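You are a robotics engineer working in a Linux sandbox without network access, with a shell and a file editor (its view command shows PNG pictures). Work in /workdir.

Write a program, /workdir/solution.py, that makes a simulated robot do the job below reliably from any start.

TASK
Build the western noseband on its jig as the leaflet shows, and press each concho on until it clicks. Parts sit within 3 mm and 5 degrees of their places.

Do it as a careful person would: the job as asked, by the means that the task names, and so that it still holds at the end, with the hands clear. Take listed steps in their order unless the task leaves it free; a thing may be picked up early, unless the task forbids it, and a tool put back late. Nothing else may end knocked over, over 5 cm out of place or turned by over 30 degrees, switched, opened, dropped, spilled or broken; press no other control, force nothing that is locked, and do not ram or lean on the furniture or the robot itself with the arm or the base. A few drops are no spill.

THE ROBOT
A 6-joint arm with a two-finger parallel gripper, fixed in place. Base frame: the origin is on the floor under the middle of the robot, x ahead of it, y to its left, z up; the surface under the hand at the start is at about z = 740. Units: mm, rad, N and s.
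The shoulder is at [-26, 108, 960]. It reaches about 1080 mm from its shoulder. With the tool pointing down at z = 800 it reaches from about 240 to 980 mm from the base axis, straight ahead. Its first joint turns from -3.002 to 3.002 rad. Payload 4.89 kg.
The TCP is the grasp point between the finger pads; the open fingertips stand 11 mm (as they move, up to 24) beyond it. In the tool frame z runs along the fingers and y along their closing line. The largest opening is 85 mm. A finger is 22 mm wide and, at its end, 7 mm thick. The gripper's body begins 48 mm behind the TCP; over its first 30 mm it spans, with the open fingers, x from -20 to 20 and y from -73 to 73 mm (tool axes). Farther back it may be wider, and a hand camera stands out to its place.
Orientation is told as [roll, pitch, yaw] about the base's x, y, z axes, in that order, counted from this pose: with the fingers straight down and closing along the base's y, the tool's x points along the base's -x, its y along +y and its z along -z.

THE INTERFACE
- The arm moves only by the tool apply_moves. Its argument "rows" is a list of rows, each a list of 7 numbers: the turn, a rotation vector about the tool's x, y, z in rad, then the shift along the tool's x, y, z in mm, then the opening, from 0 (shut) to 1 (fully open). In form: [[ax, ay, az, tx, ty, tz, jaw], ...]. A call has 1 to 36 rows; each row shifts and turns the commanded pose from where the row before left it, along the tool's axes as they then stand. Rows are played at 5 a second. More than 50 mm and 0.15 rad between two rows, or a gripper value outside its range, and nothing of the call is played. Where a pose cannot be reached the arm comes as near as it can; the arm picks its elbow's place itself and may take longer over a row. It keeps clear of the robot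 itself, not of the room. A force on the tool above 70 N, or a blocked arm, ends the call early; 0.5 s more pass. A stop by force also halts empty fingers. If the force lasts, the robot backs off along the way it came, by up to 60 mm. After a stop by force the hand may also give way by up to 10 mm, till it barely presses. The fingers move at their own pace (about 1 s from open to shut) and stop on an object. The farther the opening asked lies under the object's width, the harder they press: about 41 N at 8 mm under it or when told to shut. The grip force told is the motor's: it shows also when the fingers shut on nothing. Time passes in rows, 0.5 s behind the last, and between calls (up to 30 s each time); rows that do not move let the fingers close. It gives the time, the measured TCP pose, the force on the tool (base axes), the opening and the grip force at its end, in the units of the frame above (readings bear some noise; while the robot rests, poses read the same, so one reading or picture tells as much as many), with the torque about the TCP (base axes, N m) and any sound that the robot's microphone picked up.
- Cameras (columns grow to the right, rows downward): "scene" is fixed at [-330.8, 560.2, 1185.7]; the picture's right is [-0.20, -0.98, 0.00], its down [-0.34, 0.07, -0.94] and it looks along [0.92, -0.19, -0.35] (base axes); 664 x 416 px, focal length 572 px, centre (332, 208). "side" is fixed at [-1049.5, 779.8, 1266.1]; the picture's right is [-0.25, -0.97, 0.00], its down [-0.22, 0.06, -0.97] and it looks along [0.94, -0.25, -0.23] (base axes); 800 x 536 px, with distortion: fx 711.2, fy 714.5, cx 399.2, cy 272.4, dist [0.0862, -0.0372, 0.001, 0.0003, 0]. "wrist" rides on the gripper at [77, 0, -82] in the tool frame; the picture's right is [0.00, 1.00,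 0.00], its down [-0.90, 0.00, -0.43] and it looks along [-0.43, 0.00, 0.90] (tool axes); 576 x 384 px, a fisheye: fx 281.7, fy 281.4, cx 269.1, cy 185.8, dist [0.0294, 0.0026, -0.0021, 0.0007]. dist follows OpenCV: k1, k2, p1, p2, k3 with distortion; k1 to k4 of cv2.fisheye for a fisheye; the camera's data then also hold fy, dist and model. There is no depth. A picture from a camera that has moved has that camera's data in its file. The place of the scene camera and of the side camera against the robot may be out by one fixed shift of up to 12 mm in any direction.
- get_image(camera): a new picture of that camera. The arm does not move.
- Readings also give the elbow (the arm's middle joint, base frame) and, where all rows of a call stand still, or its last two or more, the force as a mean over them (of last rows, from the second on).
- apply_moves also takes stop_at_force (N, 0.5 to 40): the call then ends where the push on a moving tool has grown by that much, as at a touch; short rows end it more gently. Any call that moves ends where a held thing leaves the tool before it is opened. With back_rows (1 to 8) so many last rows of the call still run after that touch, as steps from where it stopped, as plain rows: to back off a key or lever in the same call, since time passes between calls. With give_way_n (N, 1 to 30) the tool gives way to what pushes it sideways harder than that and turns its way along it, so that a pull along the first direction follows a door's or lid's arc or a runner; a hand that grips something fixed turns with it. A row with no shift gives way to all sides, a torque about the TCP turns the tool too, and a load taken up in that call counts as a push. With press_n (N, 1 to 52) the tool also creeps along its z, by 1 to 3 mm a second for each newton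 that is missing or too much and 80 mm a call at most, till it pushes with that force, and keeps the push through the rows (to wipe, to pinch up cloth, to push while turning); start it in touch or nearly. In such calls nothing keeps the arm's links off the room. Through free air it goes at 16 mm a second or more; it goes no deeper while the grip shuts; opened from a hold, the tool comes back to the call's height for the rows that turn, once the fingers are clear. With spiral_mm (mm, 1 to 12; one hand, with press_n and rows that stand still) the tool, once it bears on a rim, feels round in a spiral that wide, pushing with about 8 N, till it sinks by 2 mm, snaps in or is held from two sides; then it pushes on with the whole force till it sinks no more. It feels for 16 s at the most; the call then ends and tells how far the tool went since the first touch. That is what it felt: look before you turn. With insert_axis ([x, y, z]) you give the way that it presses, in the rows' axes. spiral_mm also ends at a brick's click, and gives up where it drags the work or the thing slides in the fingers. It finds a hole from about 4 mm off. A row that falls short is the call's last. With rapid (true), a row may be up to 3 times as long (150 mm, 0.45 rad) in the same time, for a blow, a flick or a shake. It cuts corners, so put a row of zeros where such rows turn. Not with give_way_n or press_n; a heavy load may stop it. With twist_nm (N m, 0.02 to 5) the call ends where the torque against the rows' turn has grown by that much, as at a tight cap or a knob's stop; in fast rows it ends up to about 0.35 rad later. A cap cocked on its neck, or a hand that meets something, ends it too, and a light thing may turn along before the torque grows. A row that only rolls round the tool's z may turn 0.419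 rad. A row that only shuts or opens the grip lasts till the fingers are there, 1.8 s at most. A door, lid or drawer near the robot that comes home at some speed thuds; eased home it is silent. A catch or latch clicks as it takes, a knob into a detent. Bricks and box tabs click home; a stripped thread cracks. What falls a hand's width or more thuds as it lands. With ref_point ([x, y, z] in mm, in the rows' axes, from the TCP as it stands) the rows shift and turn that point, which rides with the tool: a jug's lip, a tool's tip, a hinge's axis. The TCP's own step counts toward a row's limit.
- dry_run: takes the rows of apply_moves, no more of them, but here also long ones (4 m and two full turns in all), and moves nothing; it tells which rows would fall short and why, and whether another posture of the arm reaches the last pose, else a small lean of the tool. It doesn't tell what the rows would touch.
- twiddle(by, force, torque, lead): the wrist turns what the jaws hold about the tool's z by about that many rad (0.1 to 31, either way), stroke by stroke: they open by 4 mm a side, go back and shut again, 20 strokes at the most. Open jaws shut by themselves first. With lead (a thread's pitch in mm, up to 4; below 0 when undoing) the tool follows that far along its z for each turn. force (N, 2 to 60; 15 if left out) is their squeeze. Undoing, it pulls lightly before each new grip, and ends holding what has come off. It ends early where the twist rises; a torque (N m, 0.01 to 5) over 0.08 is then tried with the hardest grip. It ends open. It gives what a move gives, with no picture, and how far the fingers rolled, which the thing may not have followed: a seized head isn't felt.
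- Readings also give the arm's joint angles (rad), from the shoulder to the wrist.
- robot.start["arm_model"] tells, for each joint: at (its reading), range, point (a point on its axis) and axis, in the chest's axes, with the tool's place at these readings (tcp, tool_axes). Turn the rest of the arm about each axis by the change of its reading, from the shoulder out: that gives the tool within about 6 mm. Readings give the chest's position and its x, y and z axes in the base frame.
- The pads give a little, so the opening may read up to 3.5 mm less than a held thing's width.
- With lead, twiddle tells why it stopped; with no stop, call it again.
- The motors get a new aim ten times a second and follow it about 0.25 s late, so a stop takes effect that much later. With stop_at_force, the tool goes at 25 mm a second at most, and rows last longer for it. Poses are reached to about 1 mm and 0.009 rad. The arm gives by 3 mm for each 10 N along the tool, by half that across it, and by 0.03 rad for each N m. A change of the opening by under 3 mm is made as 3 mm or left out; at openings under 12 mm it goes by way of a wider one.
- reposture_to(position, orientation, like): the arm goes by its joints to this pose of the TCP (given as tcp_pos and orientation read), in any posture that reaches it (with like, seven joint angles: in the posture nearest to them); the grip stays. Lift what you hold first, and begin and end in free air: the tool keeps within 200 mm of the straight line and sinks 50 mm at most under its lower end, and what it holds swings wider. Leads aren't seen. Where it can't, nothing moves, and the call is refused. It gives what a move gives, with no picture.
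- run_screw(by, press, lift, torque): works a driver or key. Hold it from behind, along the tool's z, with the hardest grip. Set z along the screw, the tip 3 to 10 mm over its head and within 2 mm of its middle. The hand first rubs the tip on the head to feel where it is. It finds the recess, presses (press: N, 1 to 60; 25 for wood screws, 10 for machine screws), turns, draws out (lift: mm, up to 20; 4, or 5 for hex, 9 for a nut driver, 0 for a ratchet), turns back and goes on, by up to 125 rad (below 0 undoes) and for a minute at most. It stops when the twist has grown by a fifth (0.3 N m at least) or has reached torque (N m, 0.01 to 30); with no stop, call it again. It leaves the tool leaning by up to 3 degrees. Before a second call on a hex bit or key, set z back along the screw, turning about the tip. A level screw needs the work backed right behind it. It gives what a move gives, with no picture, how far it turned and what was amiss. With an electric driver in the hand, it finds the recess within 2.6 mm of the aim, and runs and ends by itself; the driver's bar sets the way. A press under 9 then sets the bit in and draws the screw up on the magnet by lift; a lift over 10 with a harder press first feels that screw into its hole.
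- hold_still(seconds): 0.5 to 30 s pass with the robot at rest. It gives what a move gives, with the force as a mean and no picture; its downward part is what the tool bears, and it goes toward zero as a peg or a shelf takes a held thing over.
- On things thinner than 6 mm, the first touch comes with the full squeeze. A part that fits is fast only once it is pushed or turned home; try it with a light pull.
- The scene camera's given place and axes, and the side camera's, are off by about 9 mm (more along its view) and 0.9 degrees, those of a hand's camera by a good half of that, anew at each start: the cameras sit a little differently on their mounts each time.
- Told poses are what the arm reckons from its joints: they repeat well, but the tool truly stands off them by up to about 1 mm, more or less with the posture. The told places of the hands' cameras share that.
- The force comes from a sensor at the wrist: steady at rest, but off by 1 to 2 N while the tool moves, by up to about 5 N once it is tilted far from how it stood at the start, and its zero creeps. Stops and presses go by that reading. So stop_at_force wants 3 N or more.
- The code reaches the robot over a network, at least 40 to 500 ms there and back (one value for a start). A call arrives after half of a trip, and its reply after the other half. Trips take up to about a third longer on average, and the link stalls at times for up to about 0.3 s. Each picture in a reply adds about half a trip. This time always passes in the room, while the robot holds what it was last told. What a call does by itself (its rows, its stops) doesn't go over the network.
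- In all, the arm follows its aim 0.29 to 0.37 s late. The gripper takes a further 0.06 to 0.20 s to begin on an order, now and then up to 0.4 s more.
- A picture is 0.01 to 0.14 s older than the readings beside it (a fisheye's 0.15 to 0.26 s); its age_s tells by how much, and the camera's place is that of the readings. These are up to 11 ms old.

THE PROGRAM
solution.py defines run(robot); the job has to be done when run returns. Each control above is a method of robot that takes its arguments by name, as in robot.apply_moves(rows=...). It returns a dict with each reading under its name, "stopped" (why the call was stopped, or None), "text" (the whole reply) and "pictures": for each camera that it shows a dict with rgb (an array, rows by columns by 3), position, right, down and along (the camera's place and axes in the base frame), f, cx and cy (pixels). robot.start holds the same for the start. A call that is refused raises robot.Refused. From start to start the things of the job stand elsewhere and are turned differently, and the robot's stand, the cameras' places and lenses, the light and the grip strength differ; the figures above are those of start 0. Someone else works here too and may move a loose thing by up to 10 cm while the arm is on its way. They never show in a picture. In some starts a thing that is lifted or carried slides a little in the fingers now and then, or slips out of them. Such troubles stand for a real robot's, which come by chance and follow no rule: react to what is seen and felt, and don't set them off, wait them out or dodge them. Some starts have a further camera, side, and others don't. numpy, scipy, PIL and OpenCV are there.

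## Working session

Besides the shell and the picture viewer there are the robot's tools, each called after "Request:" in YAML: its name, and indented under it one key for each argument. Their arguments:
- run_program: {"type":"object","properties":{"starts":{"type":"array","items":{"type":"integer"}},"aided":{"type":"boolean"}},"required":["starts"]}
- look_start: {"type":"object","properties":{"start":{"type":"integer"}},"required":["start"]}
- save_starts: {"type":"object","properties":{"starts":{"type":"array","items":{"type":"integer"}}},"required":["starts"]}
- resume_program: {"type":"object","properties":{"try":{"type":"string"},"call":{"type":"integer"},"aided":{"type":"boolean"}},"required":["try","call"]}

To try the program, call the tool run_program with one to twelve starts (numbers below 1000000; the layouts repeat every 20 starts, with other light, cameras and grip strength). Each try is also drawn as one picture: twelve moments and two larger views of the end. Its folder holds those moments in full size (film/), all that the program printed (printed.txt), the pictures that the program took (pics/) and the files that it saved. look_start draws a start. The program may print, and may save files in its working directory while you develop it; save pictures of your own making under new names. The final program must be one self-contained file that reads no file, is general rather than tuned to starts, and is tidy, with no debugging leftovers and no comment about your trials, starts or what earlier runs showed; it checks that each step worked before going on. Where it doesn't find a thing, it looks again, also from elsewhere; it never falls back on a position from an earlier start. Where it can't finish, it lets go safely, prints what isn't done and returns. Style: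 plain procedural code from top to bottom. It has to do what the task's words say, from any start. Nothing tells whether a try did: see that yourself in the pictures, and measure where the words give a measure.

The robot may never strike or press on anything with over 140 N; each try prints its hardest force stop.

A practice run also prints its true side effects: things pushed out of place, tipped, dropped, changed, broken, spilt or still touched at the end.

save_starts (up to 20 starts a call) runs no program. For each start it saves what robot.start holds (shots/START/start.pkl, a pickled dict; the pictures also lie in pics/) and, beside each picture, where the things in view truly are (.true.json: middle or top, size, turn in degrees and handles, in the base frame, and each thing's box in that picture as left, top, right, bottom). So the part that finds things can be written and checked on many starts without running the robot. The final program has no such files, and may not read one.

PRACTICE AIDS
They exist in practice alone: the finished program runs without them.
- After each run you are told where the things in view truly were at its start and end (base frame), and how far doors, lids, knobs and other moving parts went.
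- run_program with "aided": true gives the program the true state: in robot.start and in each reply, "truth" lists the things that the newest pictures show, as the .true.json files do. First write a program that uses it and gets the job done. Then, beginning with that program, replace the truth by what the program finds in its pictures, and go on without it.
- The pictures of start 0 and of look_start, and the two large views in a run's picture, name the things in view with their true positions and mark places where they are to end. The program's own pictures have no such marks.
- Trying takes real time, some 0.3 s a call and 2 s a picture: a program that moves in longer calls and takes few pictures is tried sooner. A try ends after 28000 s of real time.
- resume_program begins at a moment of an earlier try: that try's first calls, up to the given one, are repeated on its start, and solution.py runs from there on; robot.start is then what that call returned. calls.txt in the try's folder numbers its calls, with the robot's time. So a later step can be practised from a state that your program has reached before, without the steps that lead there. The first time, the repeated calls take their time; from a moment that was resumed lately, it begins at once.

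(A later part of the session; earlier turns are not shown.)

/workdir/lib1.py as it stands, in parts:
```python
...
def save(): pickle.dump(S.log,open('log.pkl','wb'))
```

Request:
run_program:
  starts: [219,220,221,222,223,224,225,226,227]

```text
start 219: the program ran to its end; ended at 1078 s after 586 calls; force stops 0; side effects: none; picture: runs/054_start219/film.png
truly, at the start (base frame, mm): noseband jig middle [605.0, 421.0, 750.0], turned -45.0 degrees; rivet post middle [308.0, 553.0, 759.0], turned -140.0 degrees; rivet post middle [248.0, 547.0, 759.0], turned 41.0 degrees; rivet post middle [179.0, 580.0, 750.0], turned -31.0 degrees; rivet post middle [313.0, 462.0, 759.0], turned -152.0 degrees; rivet post middle [349.0, 443.0, 759.0], turned 161.0 degrees; black backing strap middle [448.0, 695.0, 760.0], turned -45.0 degrees; tan stitched strap middle [881.0, 244.0, 760.0], turned -46.0 degrees; turquoise diamond middle [820.0, 184.0, 759.0], turned -46.0 degrees; black rosette middle [322.0, 699.0, 759.0], turned -45.0 degrees; black rosette middle [751.0, 254.0, 759.0], turned -46.0 degrees; red rosette middle [387.0, 634.0, 759.0], turned -45.0 degrees; red rosette middle [888.0, 113.0, 759.0], turned -46.0 degrees; natural rosette middle [452.0, 569.0, 759.0], turned -45.0 degrees; dee clip middle [295.0, 616.0, 761.0], turned -45.0 degrees; dee clip middle [373.0, 538.0, 761.0], turned -45.0 degrees
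truly, at the end (base frame, mm): noseband jig middle [605.0, 421.0, 750.0], turned -45.0 degrees; rivet post middle [605.0, 421.0, 767.0], turned -169.0 degrees; rivet post middle [563.0, 463.0, 767.0], turned 12.0 degrees; rivet post middle [525.0, 501.0, 767.0], turned -62.0 degrees; rivet post middle [648.0, 378.0, 767.0], turned -180.0 degrees; rivet post middle [684.0, 342.0, 767.0], turned 134.0 degrees; black backing strap middle [605.0, 422.0, 762.0], turned -45.0 degrees; tan stitched strap middle [605.0, 421.0, 765.0], turned -45.0 degrees; turquoise diamond middle [605.0, 421.0, 768.0], turned 134.0 degrees; black rosette middle [647.0, 379.0, 768.0], turned -165.0 degrees; black rosette middle [562.0, 463.0, 768.0], turned -106.0 degrees; red rosette middle [563.0, 464.0, 771.0], turned -164.0 degrees; red rosette middle [647.0, 378.0, 771.0], turned -84.0 degrees; natural rosette middle [605.0, 421.0, 771.0], turned -144.0 degrees; dee clip middle [514.0, 511.0, 770.0], turned 136.0 degrees; dee clip middle [694.0, 331.0, 770.0], turned -47.0 degrees
The noseband is complete.

start 220: the program ran to its end; ended at 1146 s after 589 calls; force stops 0; side effects: none; picture: runs/054_start220/film.png
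truly, at the start (base frame, mm): noseband jig middle [621.0, 322.0, 750.0], turned 21.0 degrees; rivet post middle [294.0, 460.0, 750.0], turned -148.0 degrees; rivet post middle [443.0, 462.0, 759.0], turned 118.0 degrees; rivet post middle [284.0, 610.0, 759.0], turned 47.0 degrees; rivet post middle [375.0, 397.0, 759.0], turned 37.0 degrees; rivet post middle [426.0, 426.0, 759.0], turned -33.0 degrees; black backing strap middle [483.0, 660.0, 760.0], turned -45.0 degrees; tan stitched strap middle [908.0, 212.0, 760.0], turned -42.0 degrees; turquoise diamond middle [850.0, 148.0, 759.0], turned -42.0 degrees; black rosette middle [357.0, 664.0, 759.0], turned -45.0 degrees; black rosette middle [778.0, 214.0, 759.0], turned -42.0 degrees; red rosette middle [422.0, 599.0, 759.0], turned -45.0 degrees; red rosette middle [923.0, 83.0, 759.0], turned -42.0 degrees; natural rosette middle [487.0, 534.0, 759.0], turned -45.0 degrees; dee clip middle [330.0, 580.0, 761.0], turned -45.0 degrees; dee clip middle [408.0, 503.0, 761.0], turned -45.0 degrees
truly, at the end (base frame, mm): noseband jig middle [621.0, 322.0, 750.0], turned 21.0 degrees; rivet post middle [565.0, 301.0, 767.0], turned -175.0 degrees; rivet post middle [678.0, 344.0, 767.0], turned 98.0 degrees; rivet post middle [517.0, 283.0, 767.0], turned 9.0 degrees; rivet post middle [621.0, 323.0, 767.0], turned 11.0 degrees; rivet post middle [726.0, 362.0, 767.0], turned -57.0 degrees; black backing strap middle [622.0, 322.0, 762.0], turned 21.0 degrees; tan stitched strap middle [621.0, 323.0, 765.0], turned 21.0 degrees; turquoise diamond middle [622.0, 323.0, 768.0], turned 21.0 degrees; black rosette middle [678.0, 344.0, 768.0], turned -79.0 degrees; black rosette middle [565.0, 302.0,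 768.0], turned -19.0 degrees; red rosette middle [565.0, 301.0, 771.0], turned -79.0 degrees; red rosette middle [677.0, 344.0, 771.0], turned -19.0 degrees; natural rosette middle [621.0, 322.0, 771.0], turned -79.0 degrees; dee clip middle [502.0, 278.0, 770.0], turned -161.0 degrees; dee clip middle [740.0, 368.0, 770.0], turned 21.0 degrees
diamond: the part slipped out of the fingers
The noseband is complete.

start 221: the program ran to its end; ended at 1022 s after 591 calls; force stops 0; side effects: none; picture: runs/054_start221/film.png
truly, at the start (base frame, mm): noseband jig middle [605.0, 562.0, 750.0], turned -45.0 degrees; rivet post middle [201.0, 691.0, 750.0], turned 1.0 degrees; rivet post middle [245.0, 786.0, 759.0], turned -67.0 degrees; rivet post middle [311.0, 693.0, 759.0], turned -60.0 degrees; rivet post middle [332.0, 611.0, 759.0], turned -108.0 degrees; rivet post middle [380.0, 615.0, 759.0], turned -180.0 degrees; black backing strap middle [448.0, 837.0, 760.0], turned -45.0 degrees; tan stitched strap middle [888.0, 367.0, 760.0], turned -48.0 degrees; turquoise diamond middle [824.0, 310.0, 759.0], turned -48.0 degrees; black rosette middle [322.0, 841.0, 759.0], turned -45.0 degrees; black rosette middle [759.0, 383.0, 759.0], turned -48.0 degrees; red rosette middle [387.0, 776.0, 759.0], turned -45.0 degrees; red rosette middle [889.0, 237.0, 759.0], turned -48.0 degrees; natural rosette middle [452.0, 711.0, 759.0], turned -45.0 degrees; dee clip middle [295.0, 757.0, 761.0], turned -45.0 degrees; dee clip middle [373.0, 679.0, 761.0], turned -45.0 degrees
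truly, at the end (base frame, mm): noseband jig middle [605.0, 562.0, 750.0], turned -45.0 degrees; rivet post middle [525.0, 642.0, 767.0], turned -23.0 degrees; rivet post middle [562.0, 605.0, 767.0], turned -93.0 degrees; rivet post middle [605.0, 563.0, 767.0], turned -82.0 degrees; rivet post middle [647.0, 520.0, 767.0], turned -131.0 degrees; rivet post middle [684.0, 484.0, 767.0], turned 156.0 degrees; black backing strap middle [604.0, 563.0, 762.0], turned -45.0 degrees; tan stitched strap middle [605.0, 562.0, 765.0], turned -45.0 degrees; turquoise diamond middle [605.0, 563.0, 768.0], turned -45.0 degrees; black rosette middle [647.0, 520.0, 768.0], turned -164.0 degrees; black rosette middle [562.0, 606.0, 768.0], turned 73.0 degrees; red rosette middle [647.0, 520.0, 771.0], turned -144.0 degrees; red rosette middle [562.0, 605.0, 771.0], turned 54.0 degrees; natural rosette middle [605.0, 563.0, 771.0], turned 36.0 degrees; dee clip middle [694.0, 473.0, 770.0], turned -45.0 degrees; dee clip middle [514.0, 653.0, 770.0], turned 137.0 degrees
brass concho: the part slipped out of the fingers
The noseband is complete.

start 222: the program ran to its end; ended at 1579 s after 806 calls; force stops 0; side effects: none; picture: runs/054_start222/film.png
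truly, at the start (base frame, mm): noseband jig middle [593.0, 501.0, 750.0], turned 36.0 degrees; rivet post middle [244.0, 640.0, 745.0], turned 148.0 degrees; rivet post middle [224.0, 726.0, 759.0], turned 28.0 degrees; rivet post middle [331.0, 560.0, 750.0], turned 18.0 degrees; rivet post middle [317.0, 649.0, 759.0], turned -172.0 degrees; rivet post middle [289.0, 701.0, 759.0], turned -147.0 degrees; black backing strap middle [448.0, 837.0, 760.0], turned -45.0 degrees; tan stitched strap middle [854.0, 405.0, 760.0], turned -44.0 degrees; turquoise diamond middle [794.0, 343.0, 759.0], turned -44.0 degrees; black rosette middle [322.0, 841.0, 759.0], turned -45.0 degrees; black rosette middle [724.0, 412.0, 759.0], turned -44.0 degrees; red rosette middle [387.0, 776.0, 759.0], turned -45.0 degrees; red rosette middle [865.0, 275.0, 759.0], turned -44.0 degrees; natural rosette middle [452.0, 711.0, 759.0], turned -45.0 degrees; dee clip middle [295.0, 757.0, 761.0], turned -45.0 degrees; dee clip middle [373.0, 679.0, 761.0], turned -45.0 degrees
truly, at the end (base frame, mm): noseband jig middle [593.0, 501.0, 750.0], turned 36.0 degrees; rivet post middle [684.0, 567.0, 767.0], turned 133.0 degrees; rivet post middle [502.0, 435.0, 767.0], turned -5.0 degrees; rivet post middle [641.0, 536.0, 767.0], turned -4.0 degrees; rivet post middle [593.0, 501.0, 767.0], turned 165.0 degrees; rivet post middle [545.0, 465.0, 767.0], turned -3.0 degrees; black backing strap middle [593.0, 501.0, 762.0], turned 36.0 degrees; tan stitched strap middle [593.0, 501.0, 765.0], turned 36.0 degrees; turquoise diamond middle [593.0, 501.0, 768.0], turned 36.0 degrees; black rosette middle [641.0, 536.0, 768.0], turned -83.0 degrees; black rosette middle [545.0, 465.0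, 768.0], turned -45.0 degrees; red rosette middle [545.0, 465.0, 771.0], turned -63.0 degrees; red rosette middle [641.0, 536.0, 771.0], turned -45.0 degrees; natural rosette middle [593.0, 501.0, 771.0], turned -63.0 degrees; dee clip middle [696.0, 575.0, 770.0], turned 36.0 degrees; dee clip middle [491.0, 425.0, 770.0], turned -142.0 degrees
post: the part slipped out of the fingers
post: the part slipped out of the fingers
post: the part slipped out of the fingers
post: the part slipped out of the fingers
post: the part slipped out of the fingers
The noseband is complete.

start 223: the program ran to its end; ended at 1151 s after 655 calls; force stops 0; side effects: none; picture: runs/054_start223/film.png
truly, at the start (base frame, mm): noseband jig middle [668.0, 351.0, 750.0], turned -115.0 degrees; rivet post middle [322.0, 500.0, 750.0], turned -70.0 degrees; rivet post middle [367.0, 443.0, 745.0], turned -72.0 degrees; rivet post middle [272.0, 605.0, 759.0], turned -113.0 degrees; rivet post middle [470.0, 468.0, 759.0], turned 143.0 degrees; rivet post middle [412.0, 496.0, 759.0], turned -80.0 degrees; black backing strap middle [518.0, 695.0, 760.0], turned -45.0 degrees; tan stitched strap middle [950.0, 264.0, 760.0], turned -45.0 degrees; turquoise diamond middle [889.0, 203.0, 759.0], turned -45.0 degrees; black rosette middle [392.0, 699.0, 759.0], turned -45.0 degrees; black rosette middle [820.0, 272.0, 759.0], turned -45.0 degrees; red rosette middle [458.0, 634.0, 759.0], turned -45.0 degrees; red rosette middle [958.0, 134.0, 759.0], turned -45.0 degrees; natural rosette middle [523.0, 569.0, 759.0], turned -45.0 degrees; dee clip middle [366.0, 616.0, 761.0], turned -45.0 degrees; dee clip middle [443.0, 538.0, 761.0], turned -45.0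 degrees
truly, at the end (base frame, mm): noseband jig middle [612.0, 411.0, 750.0], turned -115.0 degrees; rivet post middle [638.0, 466.0, 767.0], turned -94.0 degrees; rivet post middle [613.0, 412.0, 767.0], turned -101.0 degrees; rivet post middle [660.0, 513.0, 767.0], turned -146.0 degrees; rivet post middle [565.0, 310.0, 767.0], turned 124.0 degrees; rivet post middle [587.0, 357.0, 767.0], turned -101.0 degrees; black backing strap middle [612.0, 412.0, 762.0], turned -115.0 degrees; tan stitched strap middle [612.0, 412.0, 765.0], turned -115.0 degrees; turquoise diamond middle [613.0, 412.0, 768.0], turned -116.0 degrees; black rosette middle [587.0, 358.0, 768.0], turned -38.0 degrees; black rosette middle [638.0, 465.0, 768.0], turned 3.0 degrees; red rosette middle [638.0, 465.0, 771.0], turned -54.0 degrees; red rosette middle [587.0, 357.0, 771.0], turned 27.0 degrees; natural rosette middle [613.0, 411.0, 771.0], turned -35.0 degrees; dee clip middle [559.0, 296.0, 770.0], turned -113.0 degrees; dee clip middle [667.0, 526.0, 770.0], turned 64.0 degrees
The noseband is complete.

start 224: the program ran to its end; ended at 1110 s after 647 calls; force stops 0; side effects: none; picture: runs/054_start224/film.png
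truly, at the start (base frame, mm): noseband jig middle [596.0, 383.0, 750.0], turned 51.0 degrees; rivet post middle [154.0, 589.0, 745.0], turned 78.0 degrees; rivet post middle [361.0, 515.0, 759.0], turned 33.0 degrees; rivet post middle [248.0, 498.0, 745.0], turned 77.0 degrees; rivet post middle [211.0, 672.0, 759.0], turned -140.0 degrees; rivet post middle [279.0, 593.0, 759.0], turned -164.0 degrees; black backing strap middle [412.0, 730.0, 760.0], turned -45.0 degrees; tan stitched strap middle [840.0, 274.0, 760.0], turned -45.0 degrees; turquoise diamond middle [779.0, 214.0, 759.0], turned -45.0 degrees; black rosette middle [286.0, 735.0, 759.0], turned -45.0 degrees; black rosette middle [710.0, 283.0, 759.0], turned -45.0 degrees; red rosette middle [351.0, 670.0, 759.0], turned -45.0 degrees; red rosette middle [849.0, 144.0, 759.0], turned -45.0 degrees; natural rosette middle [416.0, 605.0, 759.0], turned -45.0 degrees; dee clip middle [260.0, 651.0, 761.0], turned -45.0 degrees; dee clip middle [337.0, 573.0, 761.0], turned -45.0 degrees
truly, at the end (base frame, mm): noseband jig middle [596.0, 383.0, 750.0], turned 51.0 degrees; rivet post middle [526.0, 296.0, 767.0], turned 99.0 degrees; rivet post middle [667.0, 470.0, 767.0], turned 10.0 degrees; rivet post middle [634.0, 430.0, 767.0], turned 101.0 degrees; rivet post middle [559.0, 336.0, 767.0], turned 175.0 degrees; rivet post middle [597.0, 383.0, 767.0], turned 163.0 degrees; black backing strap middle [596.0, 383.0, 762.0], turned -129.0 degrees; tan stitched strap middle [596.0, 383.0, 765.0], turned -129.0 degrees; turquoise diamond middle [596.0, 383.0, 768.0], turned -130.0 degrees; black rosette middle [634.0, 430.0, 768.0], turned -48.0 degrees; black rosette middle [559.0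, 336.0, 768.0], turned -30.0 degrees; red rosette middle [634.0, 430.0, 771.0], turned -47.0 degrees; red rosette middle [560.0, 336.0, 771.0], turned 12.0 degrees; natural rosette middle [597.0, 383.0, 771.0], turned -48.0 degrees; dee clip middle [676.0, 483.0, 770.0], turned 53.0 degrees; dee clip middle [516.0, 283.0, 770.0], turned -128.0 degrees
The noseband is complete.

start 225: the program ran to its end; ended at 996 s after 617 calls; force stops 0; side effects: none; picture: runs/054_start225/film.png
truly, at the start (base frame, mm): noseband jig middle [640.0, 456.0, 750.0], turned -45.0 degrees; rivet post middle [227.0, 598.0, 752.0], turned 176.0 degrees; rivet post middle [327.0, 497.0, 750.0], turned -166.0 degrees; rivet post middle [304.0, 542.0, 759.0], turned 74.0 degrees; rivet post middle [441.0, 512.0, 759.0], turned -86.0 degrees; rivet post middle [266.0, 669.0, 759.0], turned -100.0 degrees; black backing strap middle [483.0, 730.0, 760.0], turned -45.0 degrees; tan stitched strap middle [917.0, 276.0, 760.0], turned -46.0 degrees; turquoise diamond middle [855.0, 217.0, 759.0], turned -46.0 degrees; black rosette middle [357.0, 735.0, 759.0], turned -45.0 degrees; black rosette middle [787.0, 288.0, 759.0], turned -46.0 degrees; red rosette middle [422.0, 670.0, 759.0], turned -45.0 degrees; red rosette middle [923.0, 146.0, 759.0], turned -46.0 degrees; natural rosette middle [487.0, 605.0, 759.0], turned -45.0 degrees; dee clip middle [330.0, 651.0, 761.0], turned -45.0 degrees; dee clip middle [408.0, 573.0, 761.0], turned -45.0 degrees
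truly, at the end (base frame, mm): noseband jig middle [640.0, 456.0, 750.0], turned -45.0 degrees; rivet post middle [561.0, 536.0, 767.0], turned 86.0 degrees; rivet post middle [683.0, 414.0, 767.0], turned 166.0 degrees; rivet post middle [640.0, 456.0, 767.0], turned 46.0 degrees; rivet post middle [720.0, 377.0, 767.0], turned -109.0 degrees; rivet post middle [598.0, 499.0, 767.0], turned -130.0 degrees; black backing strap middle [640.0, 456.0, 762.0], turned -45.0 degrees; tan stitched strap middle [641.0, 457.0, 765.0], turned -45.0 degrees; turquoise diamond middle [641.0, 456.0, 768.0], turned 135.0 degrees; black rosette middle [683.0, 414.0, 768.0], turned -144.0 degrees; black rosette middle [598.0, 498.0, 768.0], turned -105.0 degrees; red rosette middle [684.0, 413.0, 771.0], turned -144.0 degrees; red rosette middle [598.0, 498.0, 771.0], turned -84.0 degrees; natural rosette middle [641.0, 456.0, 771.0], turned -145.0 degrees; dee clip middle [730.0, 366.0, 770.0], turned -45.0 degrees; dee clip middle [550.0, 547.0, 770.0], turned 134.0 degrees
The noseband is complete.

start 226: the program ran to its end; ended at 1086 s after 627 calls; force stops 0; side effects: none; picture: runs/054_start226/film.png
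truly, at the start (base frame, mm): noseband jig middle [605.0, 491.0, 750.0], turned -45.0 degrees; rivet post middle [210.0, 675.0, 759.0], turned -45.0 degrees; rivet post middle [355.0, 511.0, 759.0], turned -8.0 degrees; rivet post middle [202.0, 611.0, 745.0], turned 76.0 degrees; rivet post middle [267.0, 606.0, 759.0], turned 133.0 degrees; rivet post middle [231.0, 708.0, 759.0], turned 32.0 degrees; black backing strap middle [448.0, 766.0, 760.0], turned -45.0 degrees; tan stitched strap middle [870.0, 304.0, 760.0], turned -44.0 degrees; turquoise diamond middle [810.0, 243.0, 759.0], turned -44.0 degrees; black rosette middle [322.0, 770.0, 759.0], turned -45.0 degrees; black rosette middle [740.0, 312.0, 759.0], turned -44.0 degrees; red rosette middle [387.0, 705.0, 759.0], turned -45.0 degrees; red rosette middle [880.0, 174.0, 759.0], turned -44.0 degrees; natural rosette middle [452.0, 640.0, 759.0], turned -45.0 degrees; dee clip middle [295.0, 686.0, 761.0], turned -45.0 degrees; dee clip middle [373.0, 609.0, 761.0], turned -45.0 degrees
truly, at the end (base frame, mm): noseband jig middle [605.0, 491.0, 750.0], turned -45.0 degrees; rivet post middle [526.0, 571.0, 767.0], turned -73.0 degrees; rivet post middle [685.0, 412.0, 767.0], turned -34.0 degrees; rivet post middle [605.0, 491.0, 767.0], turned 106.0 degrees; rivet post middle [648.0, 449.0, 767.0], turned -170.0 degrees; rivet post middle [563.0, 534.0, 767.0], turned 3.0 degrees; black backing strap middle [605.0, 492.0, 762.0], turned -45.0 degrees; tan stitched strap middle [605.0, 492.0, 765.0], turned -45.0 degrees; turquoise diamond middle [606.0, 492.0, 768.0], turned 134.0 degrees; black rosette middle [648.0, 449.0, 768.0], turned -144.0 degrees; black rosette middle [563.0,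 534.0, 768.0], turned 54.0 degrees; red rosette middle [563.0, 535.0, 771.0], turned 37.0 degrees; red rosette middle [648.0, 448.0, 771.0], turned -83.0 degrees; natural rosette middle [606.0, 491.0, 771.0], turned -164.0 degrees; dee clip middle [696.0, 402.0, 770.0], turned -44.0 degrees; dee clip middle [515.0, 582.0, 770.0], turned 134.0 degrees
post: the fingers missed the part
The noseband is complete.

start 227: the program ran to its end; ended at 1043 s after 627 calls; force stops 0; side effects: none; picture: runs/054_start227/film.png
truly, at the start (base frame, mm): noseband jig middle [675.0, 421.0, 750.0], turned -45.0 degrees; rivet post middle [376.0, 433.0, 745.0], turned -46.0 degrees; rivet post middle [288.0, 535.0, 750.0], turned 57.0 degrees; rivet post middle [451.0, 458.0, 759.0], turned 45.0 degrees; rivet post middle [236.0, 578.0, 745.0], turned 78.0 degrees; rivet post middle [320.0, 561.0, 759.0], turned -176.0 degrees; black backing strap middle [518.0, 695.0, 760.0], turned -45.0 degrees; tan stitched strap middle [950.0, 264.0, 760.0], turned -45.0 degrees; turquoise diamond middle [889.0, 203.0, 759.0], turned -45.0 degrees; black rosette middle [392.0, 699.0, 759.0], turned -45.0 degrees; black rosette middle [820.0, 272.0, 759.0], turned -45.0 degrees; red rosette middle [458.0, 634.0, 759.0], turned -45.0 degrees; red rosette middle [958.0, 134.0, 759.0], turned -45.0 degrees; natural rosette middle [523.0, 569.0, 759.0], turned -45.0 degrees; dee clip middle [366.0, 616.0, 761.0], turned -45.0 degrees; dee clip middle [443.0, 538.0, 761.0], turned -45.0 degrees
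truly, at the end (base frame, mm): noseband jig middle [675.0, 421.0, 750.0], turned -45.0 degrees; rivet post middle [718.0, 378.0, 767.0], turned -174.0 degrees; rivet post middle [634.0, 463.0, 767.0], turned 29.0 degrees; rivet post middle [755.0, 341.0, 767.0], turned 21.0 degrees; rivet post middle [597.0, 500.0, 767.0], turned 108.0 degrees; rivet post middle [676.0, 421.0, 767.0], turned 152.0 degrees; black backing strap middle [675.0, 420.0, 762.0], turned -45.0 degrees; tan stitched strap middle [676.0, 421.0, 765.0], turned -45.0 degrees; turquoise diamond middle [676.0, 421.0, 768.0], turned 135.0 degrees; black rosette middle [633.0, 463.0, 768.0], turned -144.0 degrees; black rosette middle [718.0, 378.0, 768.0], turned -106.0 degrees; red rosette middle [634.0, 463.0, 771.0], turned -164.0 degrees; red rosette middle [718.0, 378.0, 771.0], turned -84.0 degrees; natural rosette middle [676.0, 420.0, 771.0], turned -125.0 degrees; dee clip middle [765.0, 329.0, 770.0], turned -47.0 degrees; dee clip middle [587.0, 511.0, 770.0], turned 134.0 degrees
The noseband is complete.
```

```bash
cd /workdir && ls runs/054_start223/pics | tail -8; tail -12 runs/054_start223/calls.txt; cat > endshots.py <<'EOF'
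import sys, glob
from PIL import Image, ImageDraw
runs = sys.argv[2:]
W, H = 480, 320
sheet = Image.new('RGB', (W*4, H*len(runs)))
for r, run in enumerate(runs):
    pics = sorted(glob.glob(run + '/pics/*wrist.png'), key=lambda p: int(p.split('/')[-1].split('_')[0]))[-4:]
    for c, p in enumerate(pics):
        im = Image.open(p).convert('RGB').resize((W, H), Image.LANCZOS)
        ImageDraw.Draw(im).text((4, 4), run.split('/')[-1] + ' ' + p.split('/')[-1], fill=(255, 255, 0))
        sheet.paste(im, (c*W, r*H))
sheet.save(sys.argv[1])
EOF
python3 endshots.py v/end_a.png runs/053_start217 runs/053_start218 runs/054_start219 runs/054_start220; python3 endshots.py v/end_b.png runs/054_start22{1,2,3,4}; python3 endshots.py v/end_c.png runs/054_start22{5,6,7}
```

```text
707_wrist.json
707_wrist.png
709_wrist.json
709_wrist.png
711_wrist.json
711_wrist.png
713_wrist.json
713_wrist.png
644 1130.3 s get_image
645 1133.9 s apply_moves
646 1134.1 s get_image
647 1137.3 s apply_moves
648 1137.5 s get_image
649 1141.0 s apply_moves
650 1141.2 s get_image
651 1144.8 s apply_moves
652 1145.0 s get_image
653 1148.6 s apply_moves
654 1148.7 s get_image
655 1151.0 s apply_moves
```

View /workdir/v/end_a.png

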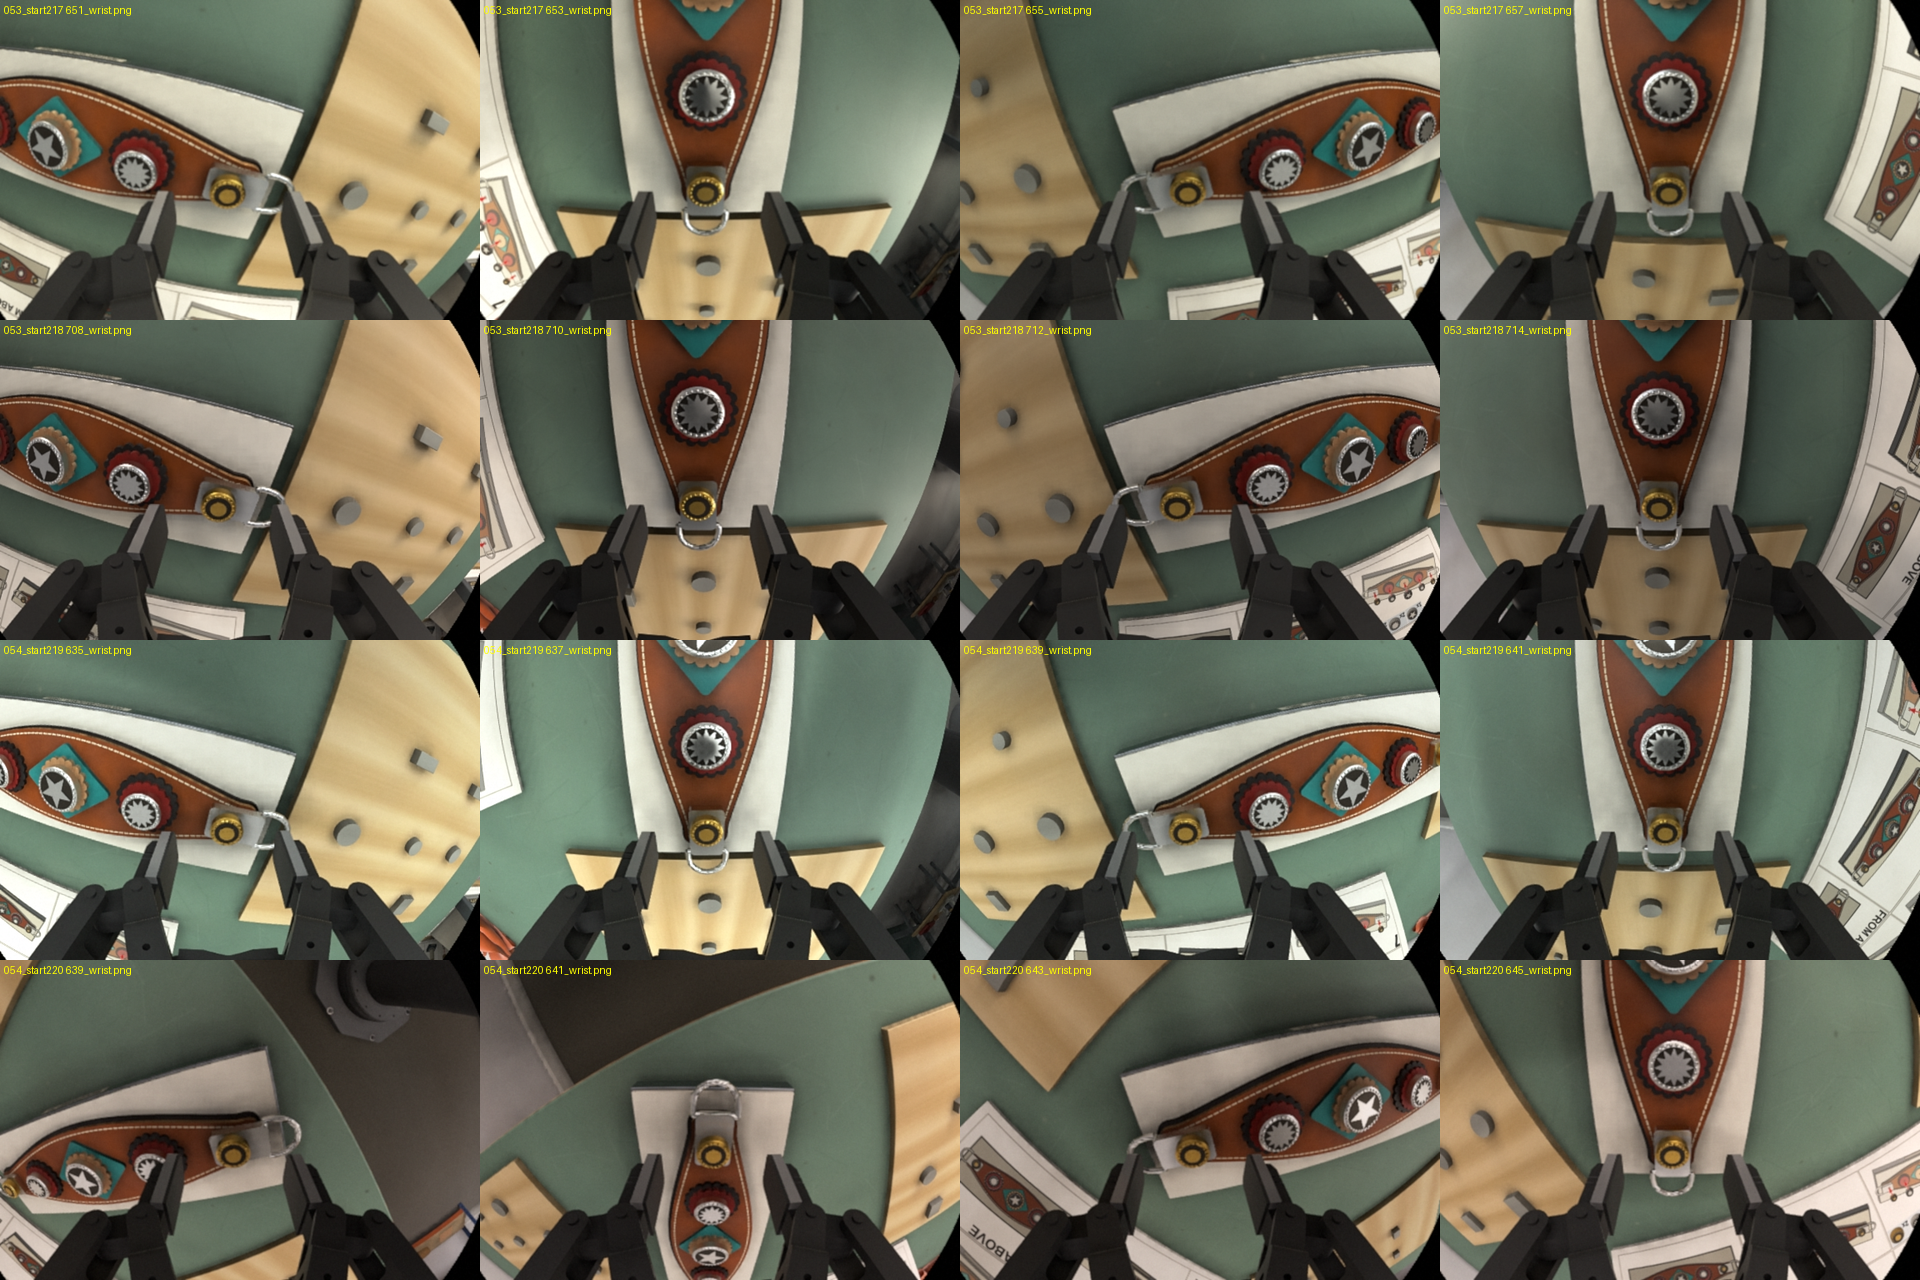

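View /workdir/v/end_b.png

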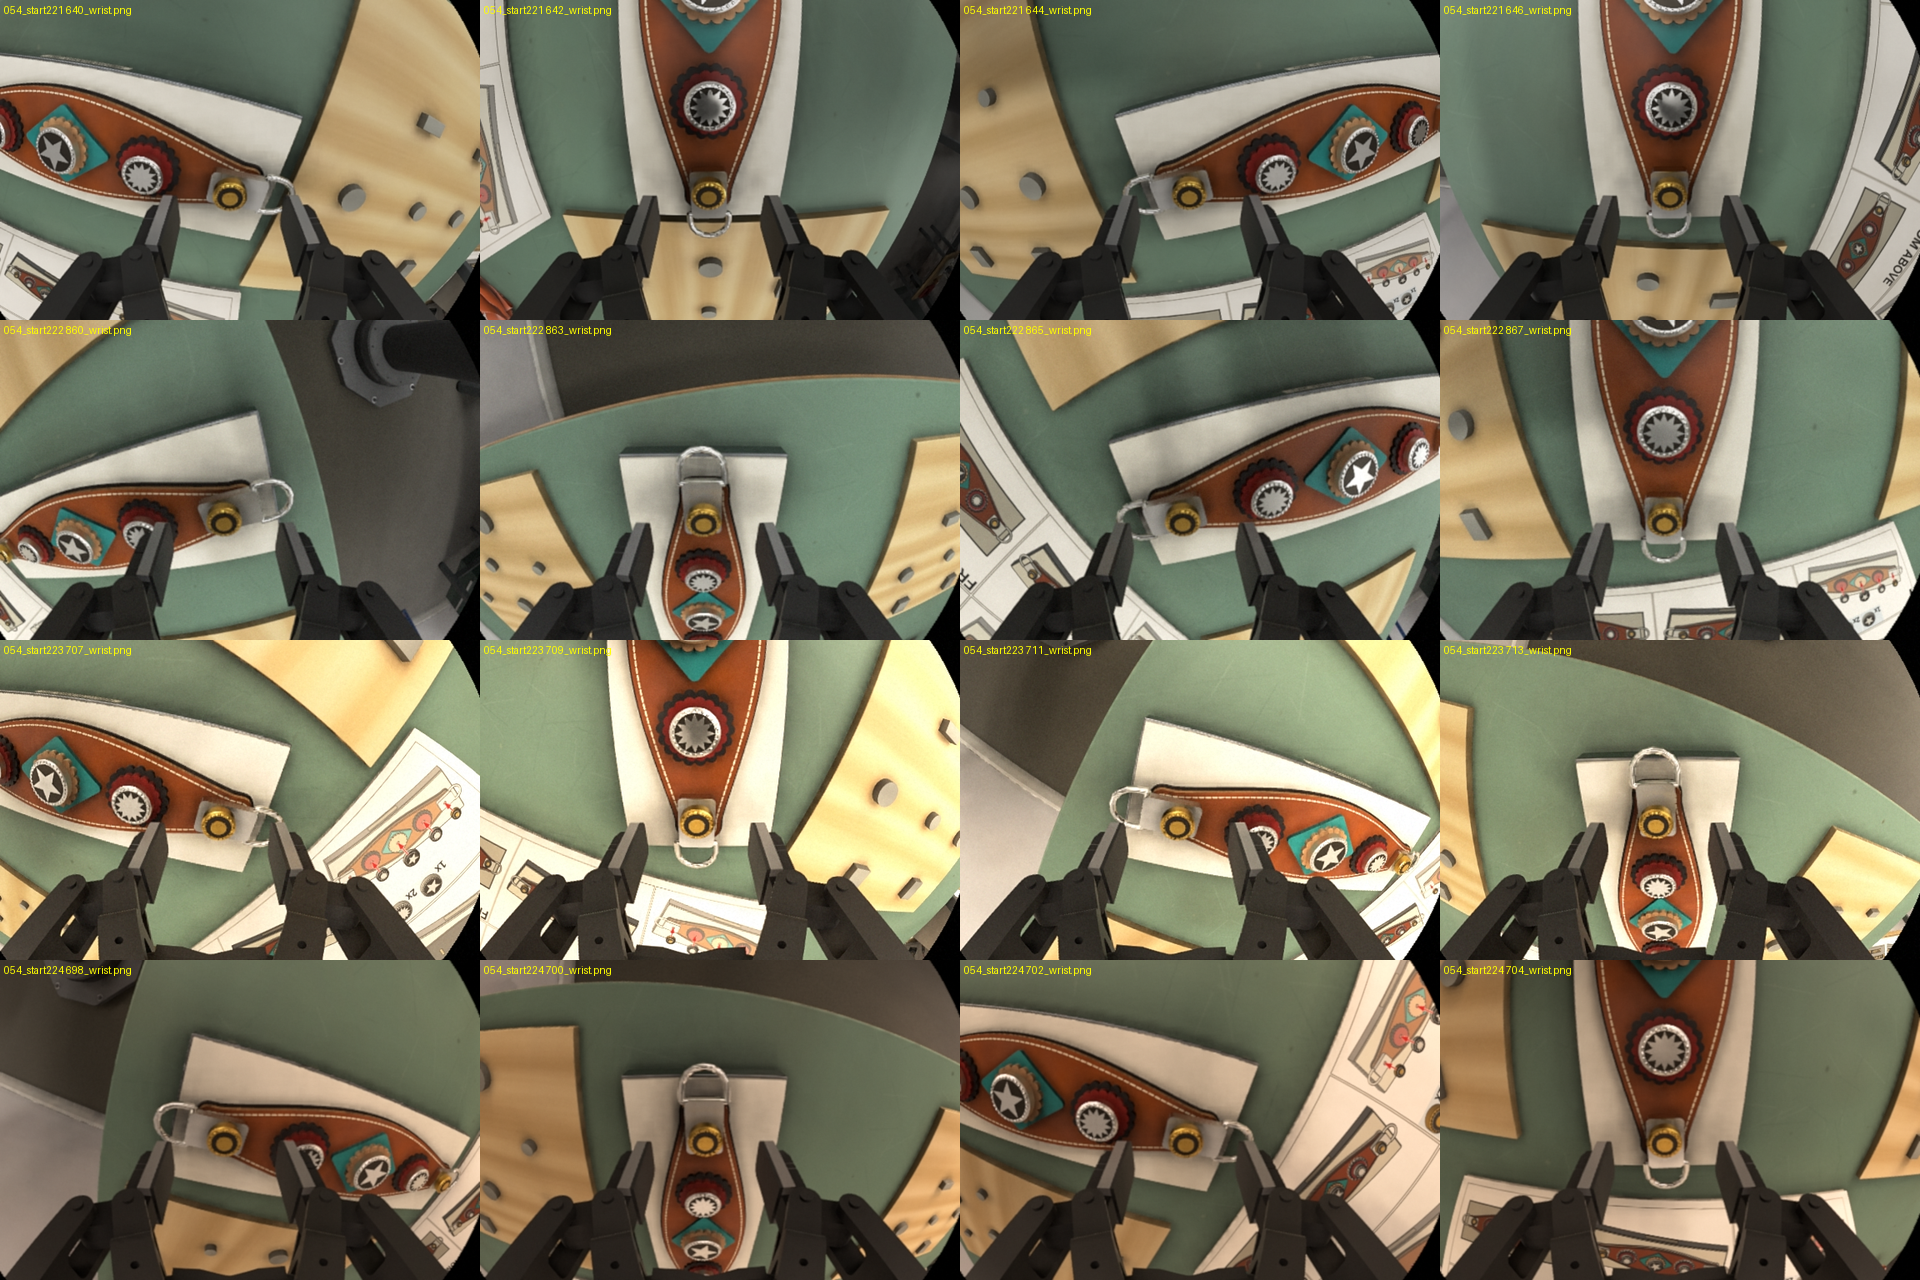

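View /workdir/v/end_c.png

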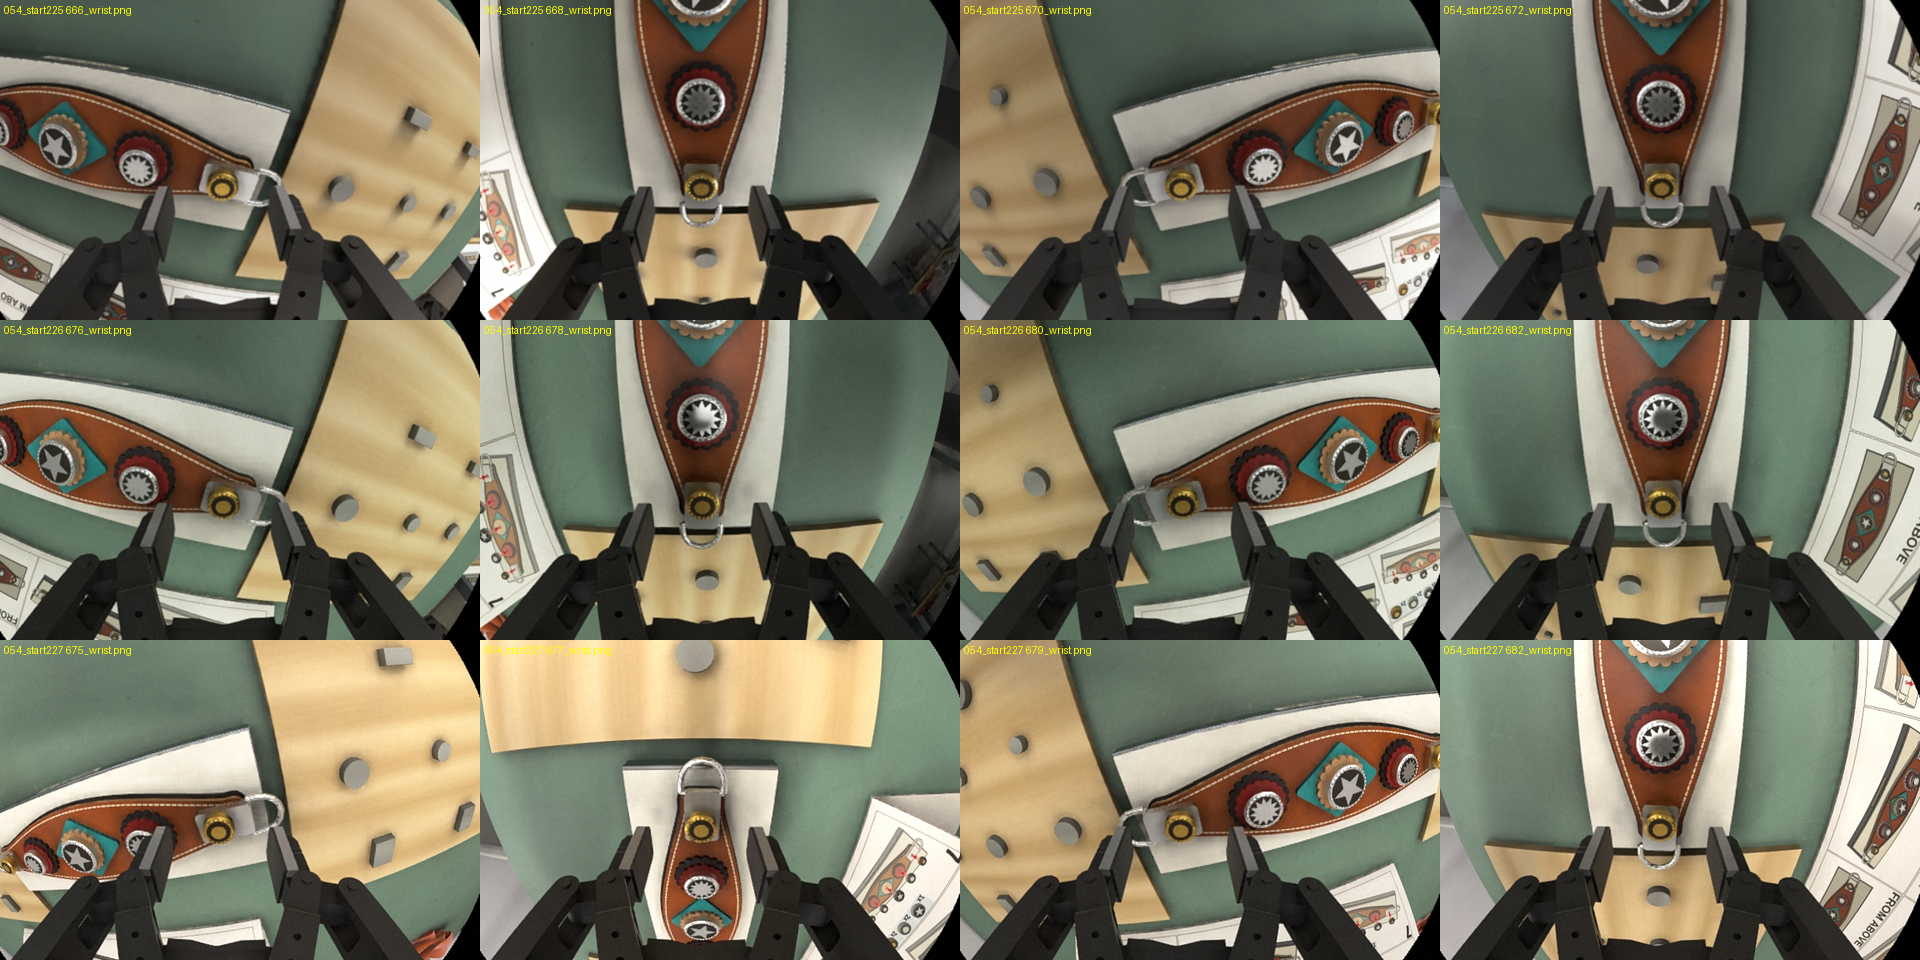

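```bash
cd /workdir && for r in runs/053_start21{7,8} runs/054_start*; do echo $r $(grep -ciE 'snap|click' $r/calls.txt) $(grep -ciE 'thud' $r/calls.txt); done; grep -iE 'snap|click' runs/054_start223/calls.txt | head; awk '{$1="";$2="";$3=""; print}' runs/054_start222/calls.txt | sort | uniq -c | sort -rn | head
```

```text
runs/053_start217 0 0
runs/053_start218 0 0
runs/054_start219 0 0
runs/054_start220 0 0
runs/054_start221 0 0
runs/054_start222 0 0
runs/054_start223 0 0
runs/054_start224 0 0
runs/054_start225 0 0
runs/054_start226 0 0
runs/054_start227 0 0
    583    apply_moves
    219    get_image
      4    dry_run
```

```bash
cd /workdir && for r in runs/052_start*; do echo $r snaps=$(grep -ciE 'snap|click' $r/printed.txt); done; grep -iE 'snap|click' runs/052_start205/printed.txt | cut -c1-220 | head -12; cat steps.py | head -30; cat xfull.py | head -60
```

```text
runs/052_start200 snaps=0
runs/052_start201 snaps=0
runs/052_start205 snaps=0
runs/052_start206 snaps=0
runs/052_start207 snaps=0
runs/052_start209 snaps=0
runs/052_start210 snaps=0
runs/052_start211 snaps=0
runs/052_start212 snaps=0
runs/052_start214 snaps=0
runs/052_start215 snaps=0
runs/052_start216 snaps=0
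# steps.py run : one line per step that had a drop or a mishap
import sys,glob,re
for d in sorted(glob.glob(f'/workdir/runs/{sys.argv[1]}*')):
    print('==',d.split('/')[-1]); L=[l.replace('np.float64','').replace('array','') for l in open(d+'/notes.txt')]
    idx=[i for i,l in enumerate(L) if '----' in l]+[len(L)]
    for a,b in zip(idx,idx[1:]):
        S=L[a:b]; call=lambda l:int(re.match(r'\[(\d+)',l)[1])
        if not any('MISHAP' in l or 'stand' in l for l in S) and call(S[-1])-call(S[0])<50: continue
        o=[]
        for l in S:
            if 'DROP' in l: o.append('DROP@'+','.join(str(round(float(x))) for x in re.findall(r'-?\d+\.\d*',l)[3:5]))
            elif 'MISHAP' in l and 'purpose' not in l: o.append('!'+l.split('MISHAP ')[1].split()[-1 if 'finger' not in l else 2])
            elif 'examine' in l:
                m=re.search(r'\(\(\[(.*?)\]\), \((.*?)\), \((.*?)\)\) (\S+) (\S+)',l)
                o.append('x' if not m or float(m[4])<.42 or float(m[5])<.4 else f"z{float(m[1].split(',')[2])-740:.0f}"+(f"L{float(m[3]):.0f}" if float(m[3]) else ''))
            elif 'stand' in l: o.append('UP')
            elif 'gripped' in l: o.append('g')
            elif 'jig again' in l: o.append('J')
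        print(call(S[0]),re.search(r"name='(.*?)'",S[0])[1],call(S[-1])-call(S[0]),':',*o[:45])
_run = run
def run(robot):
    try:
        _run(Spy(robot))
    finally: dump()
```

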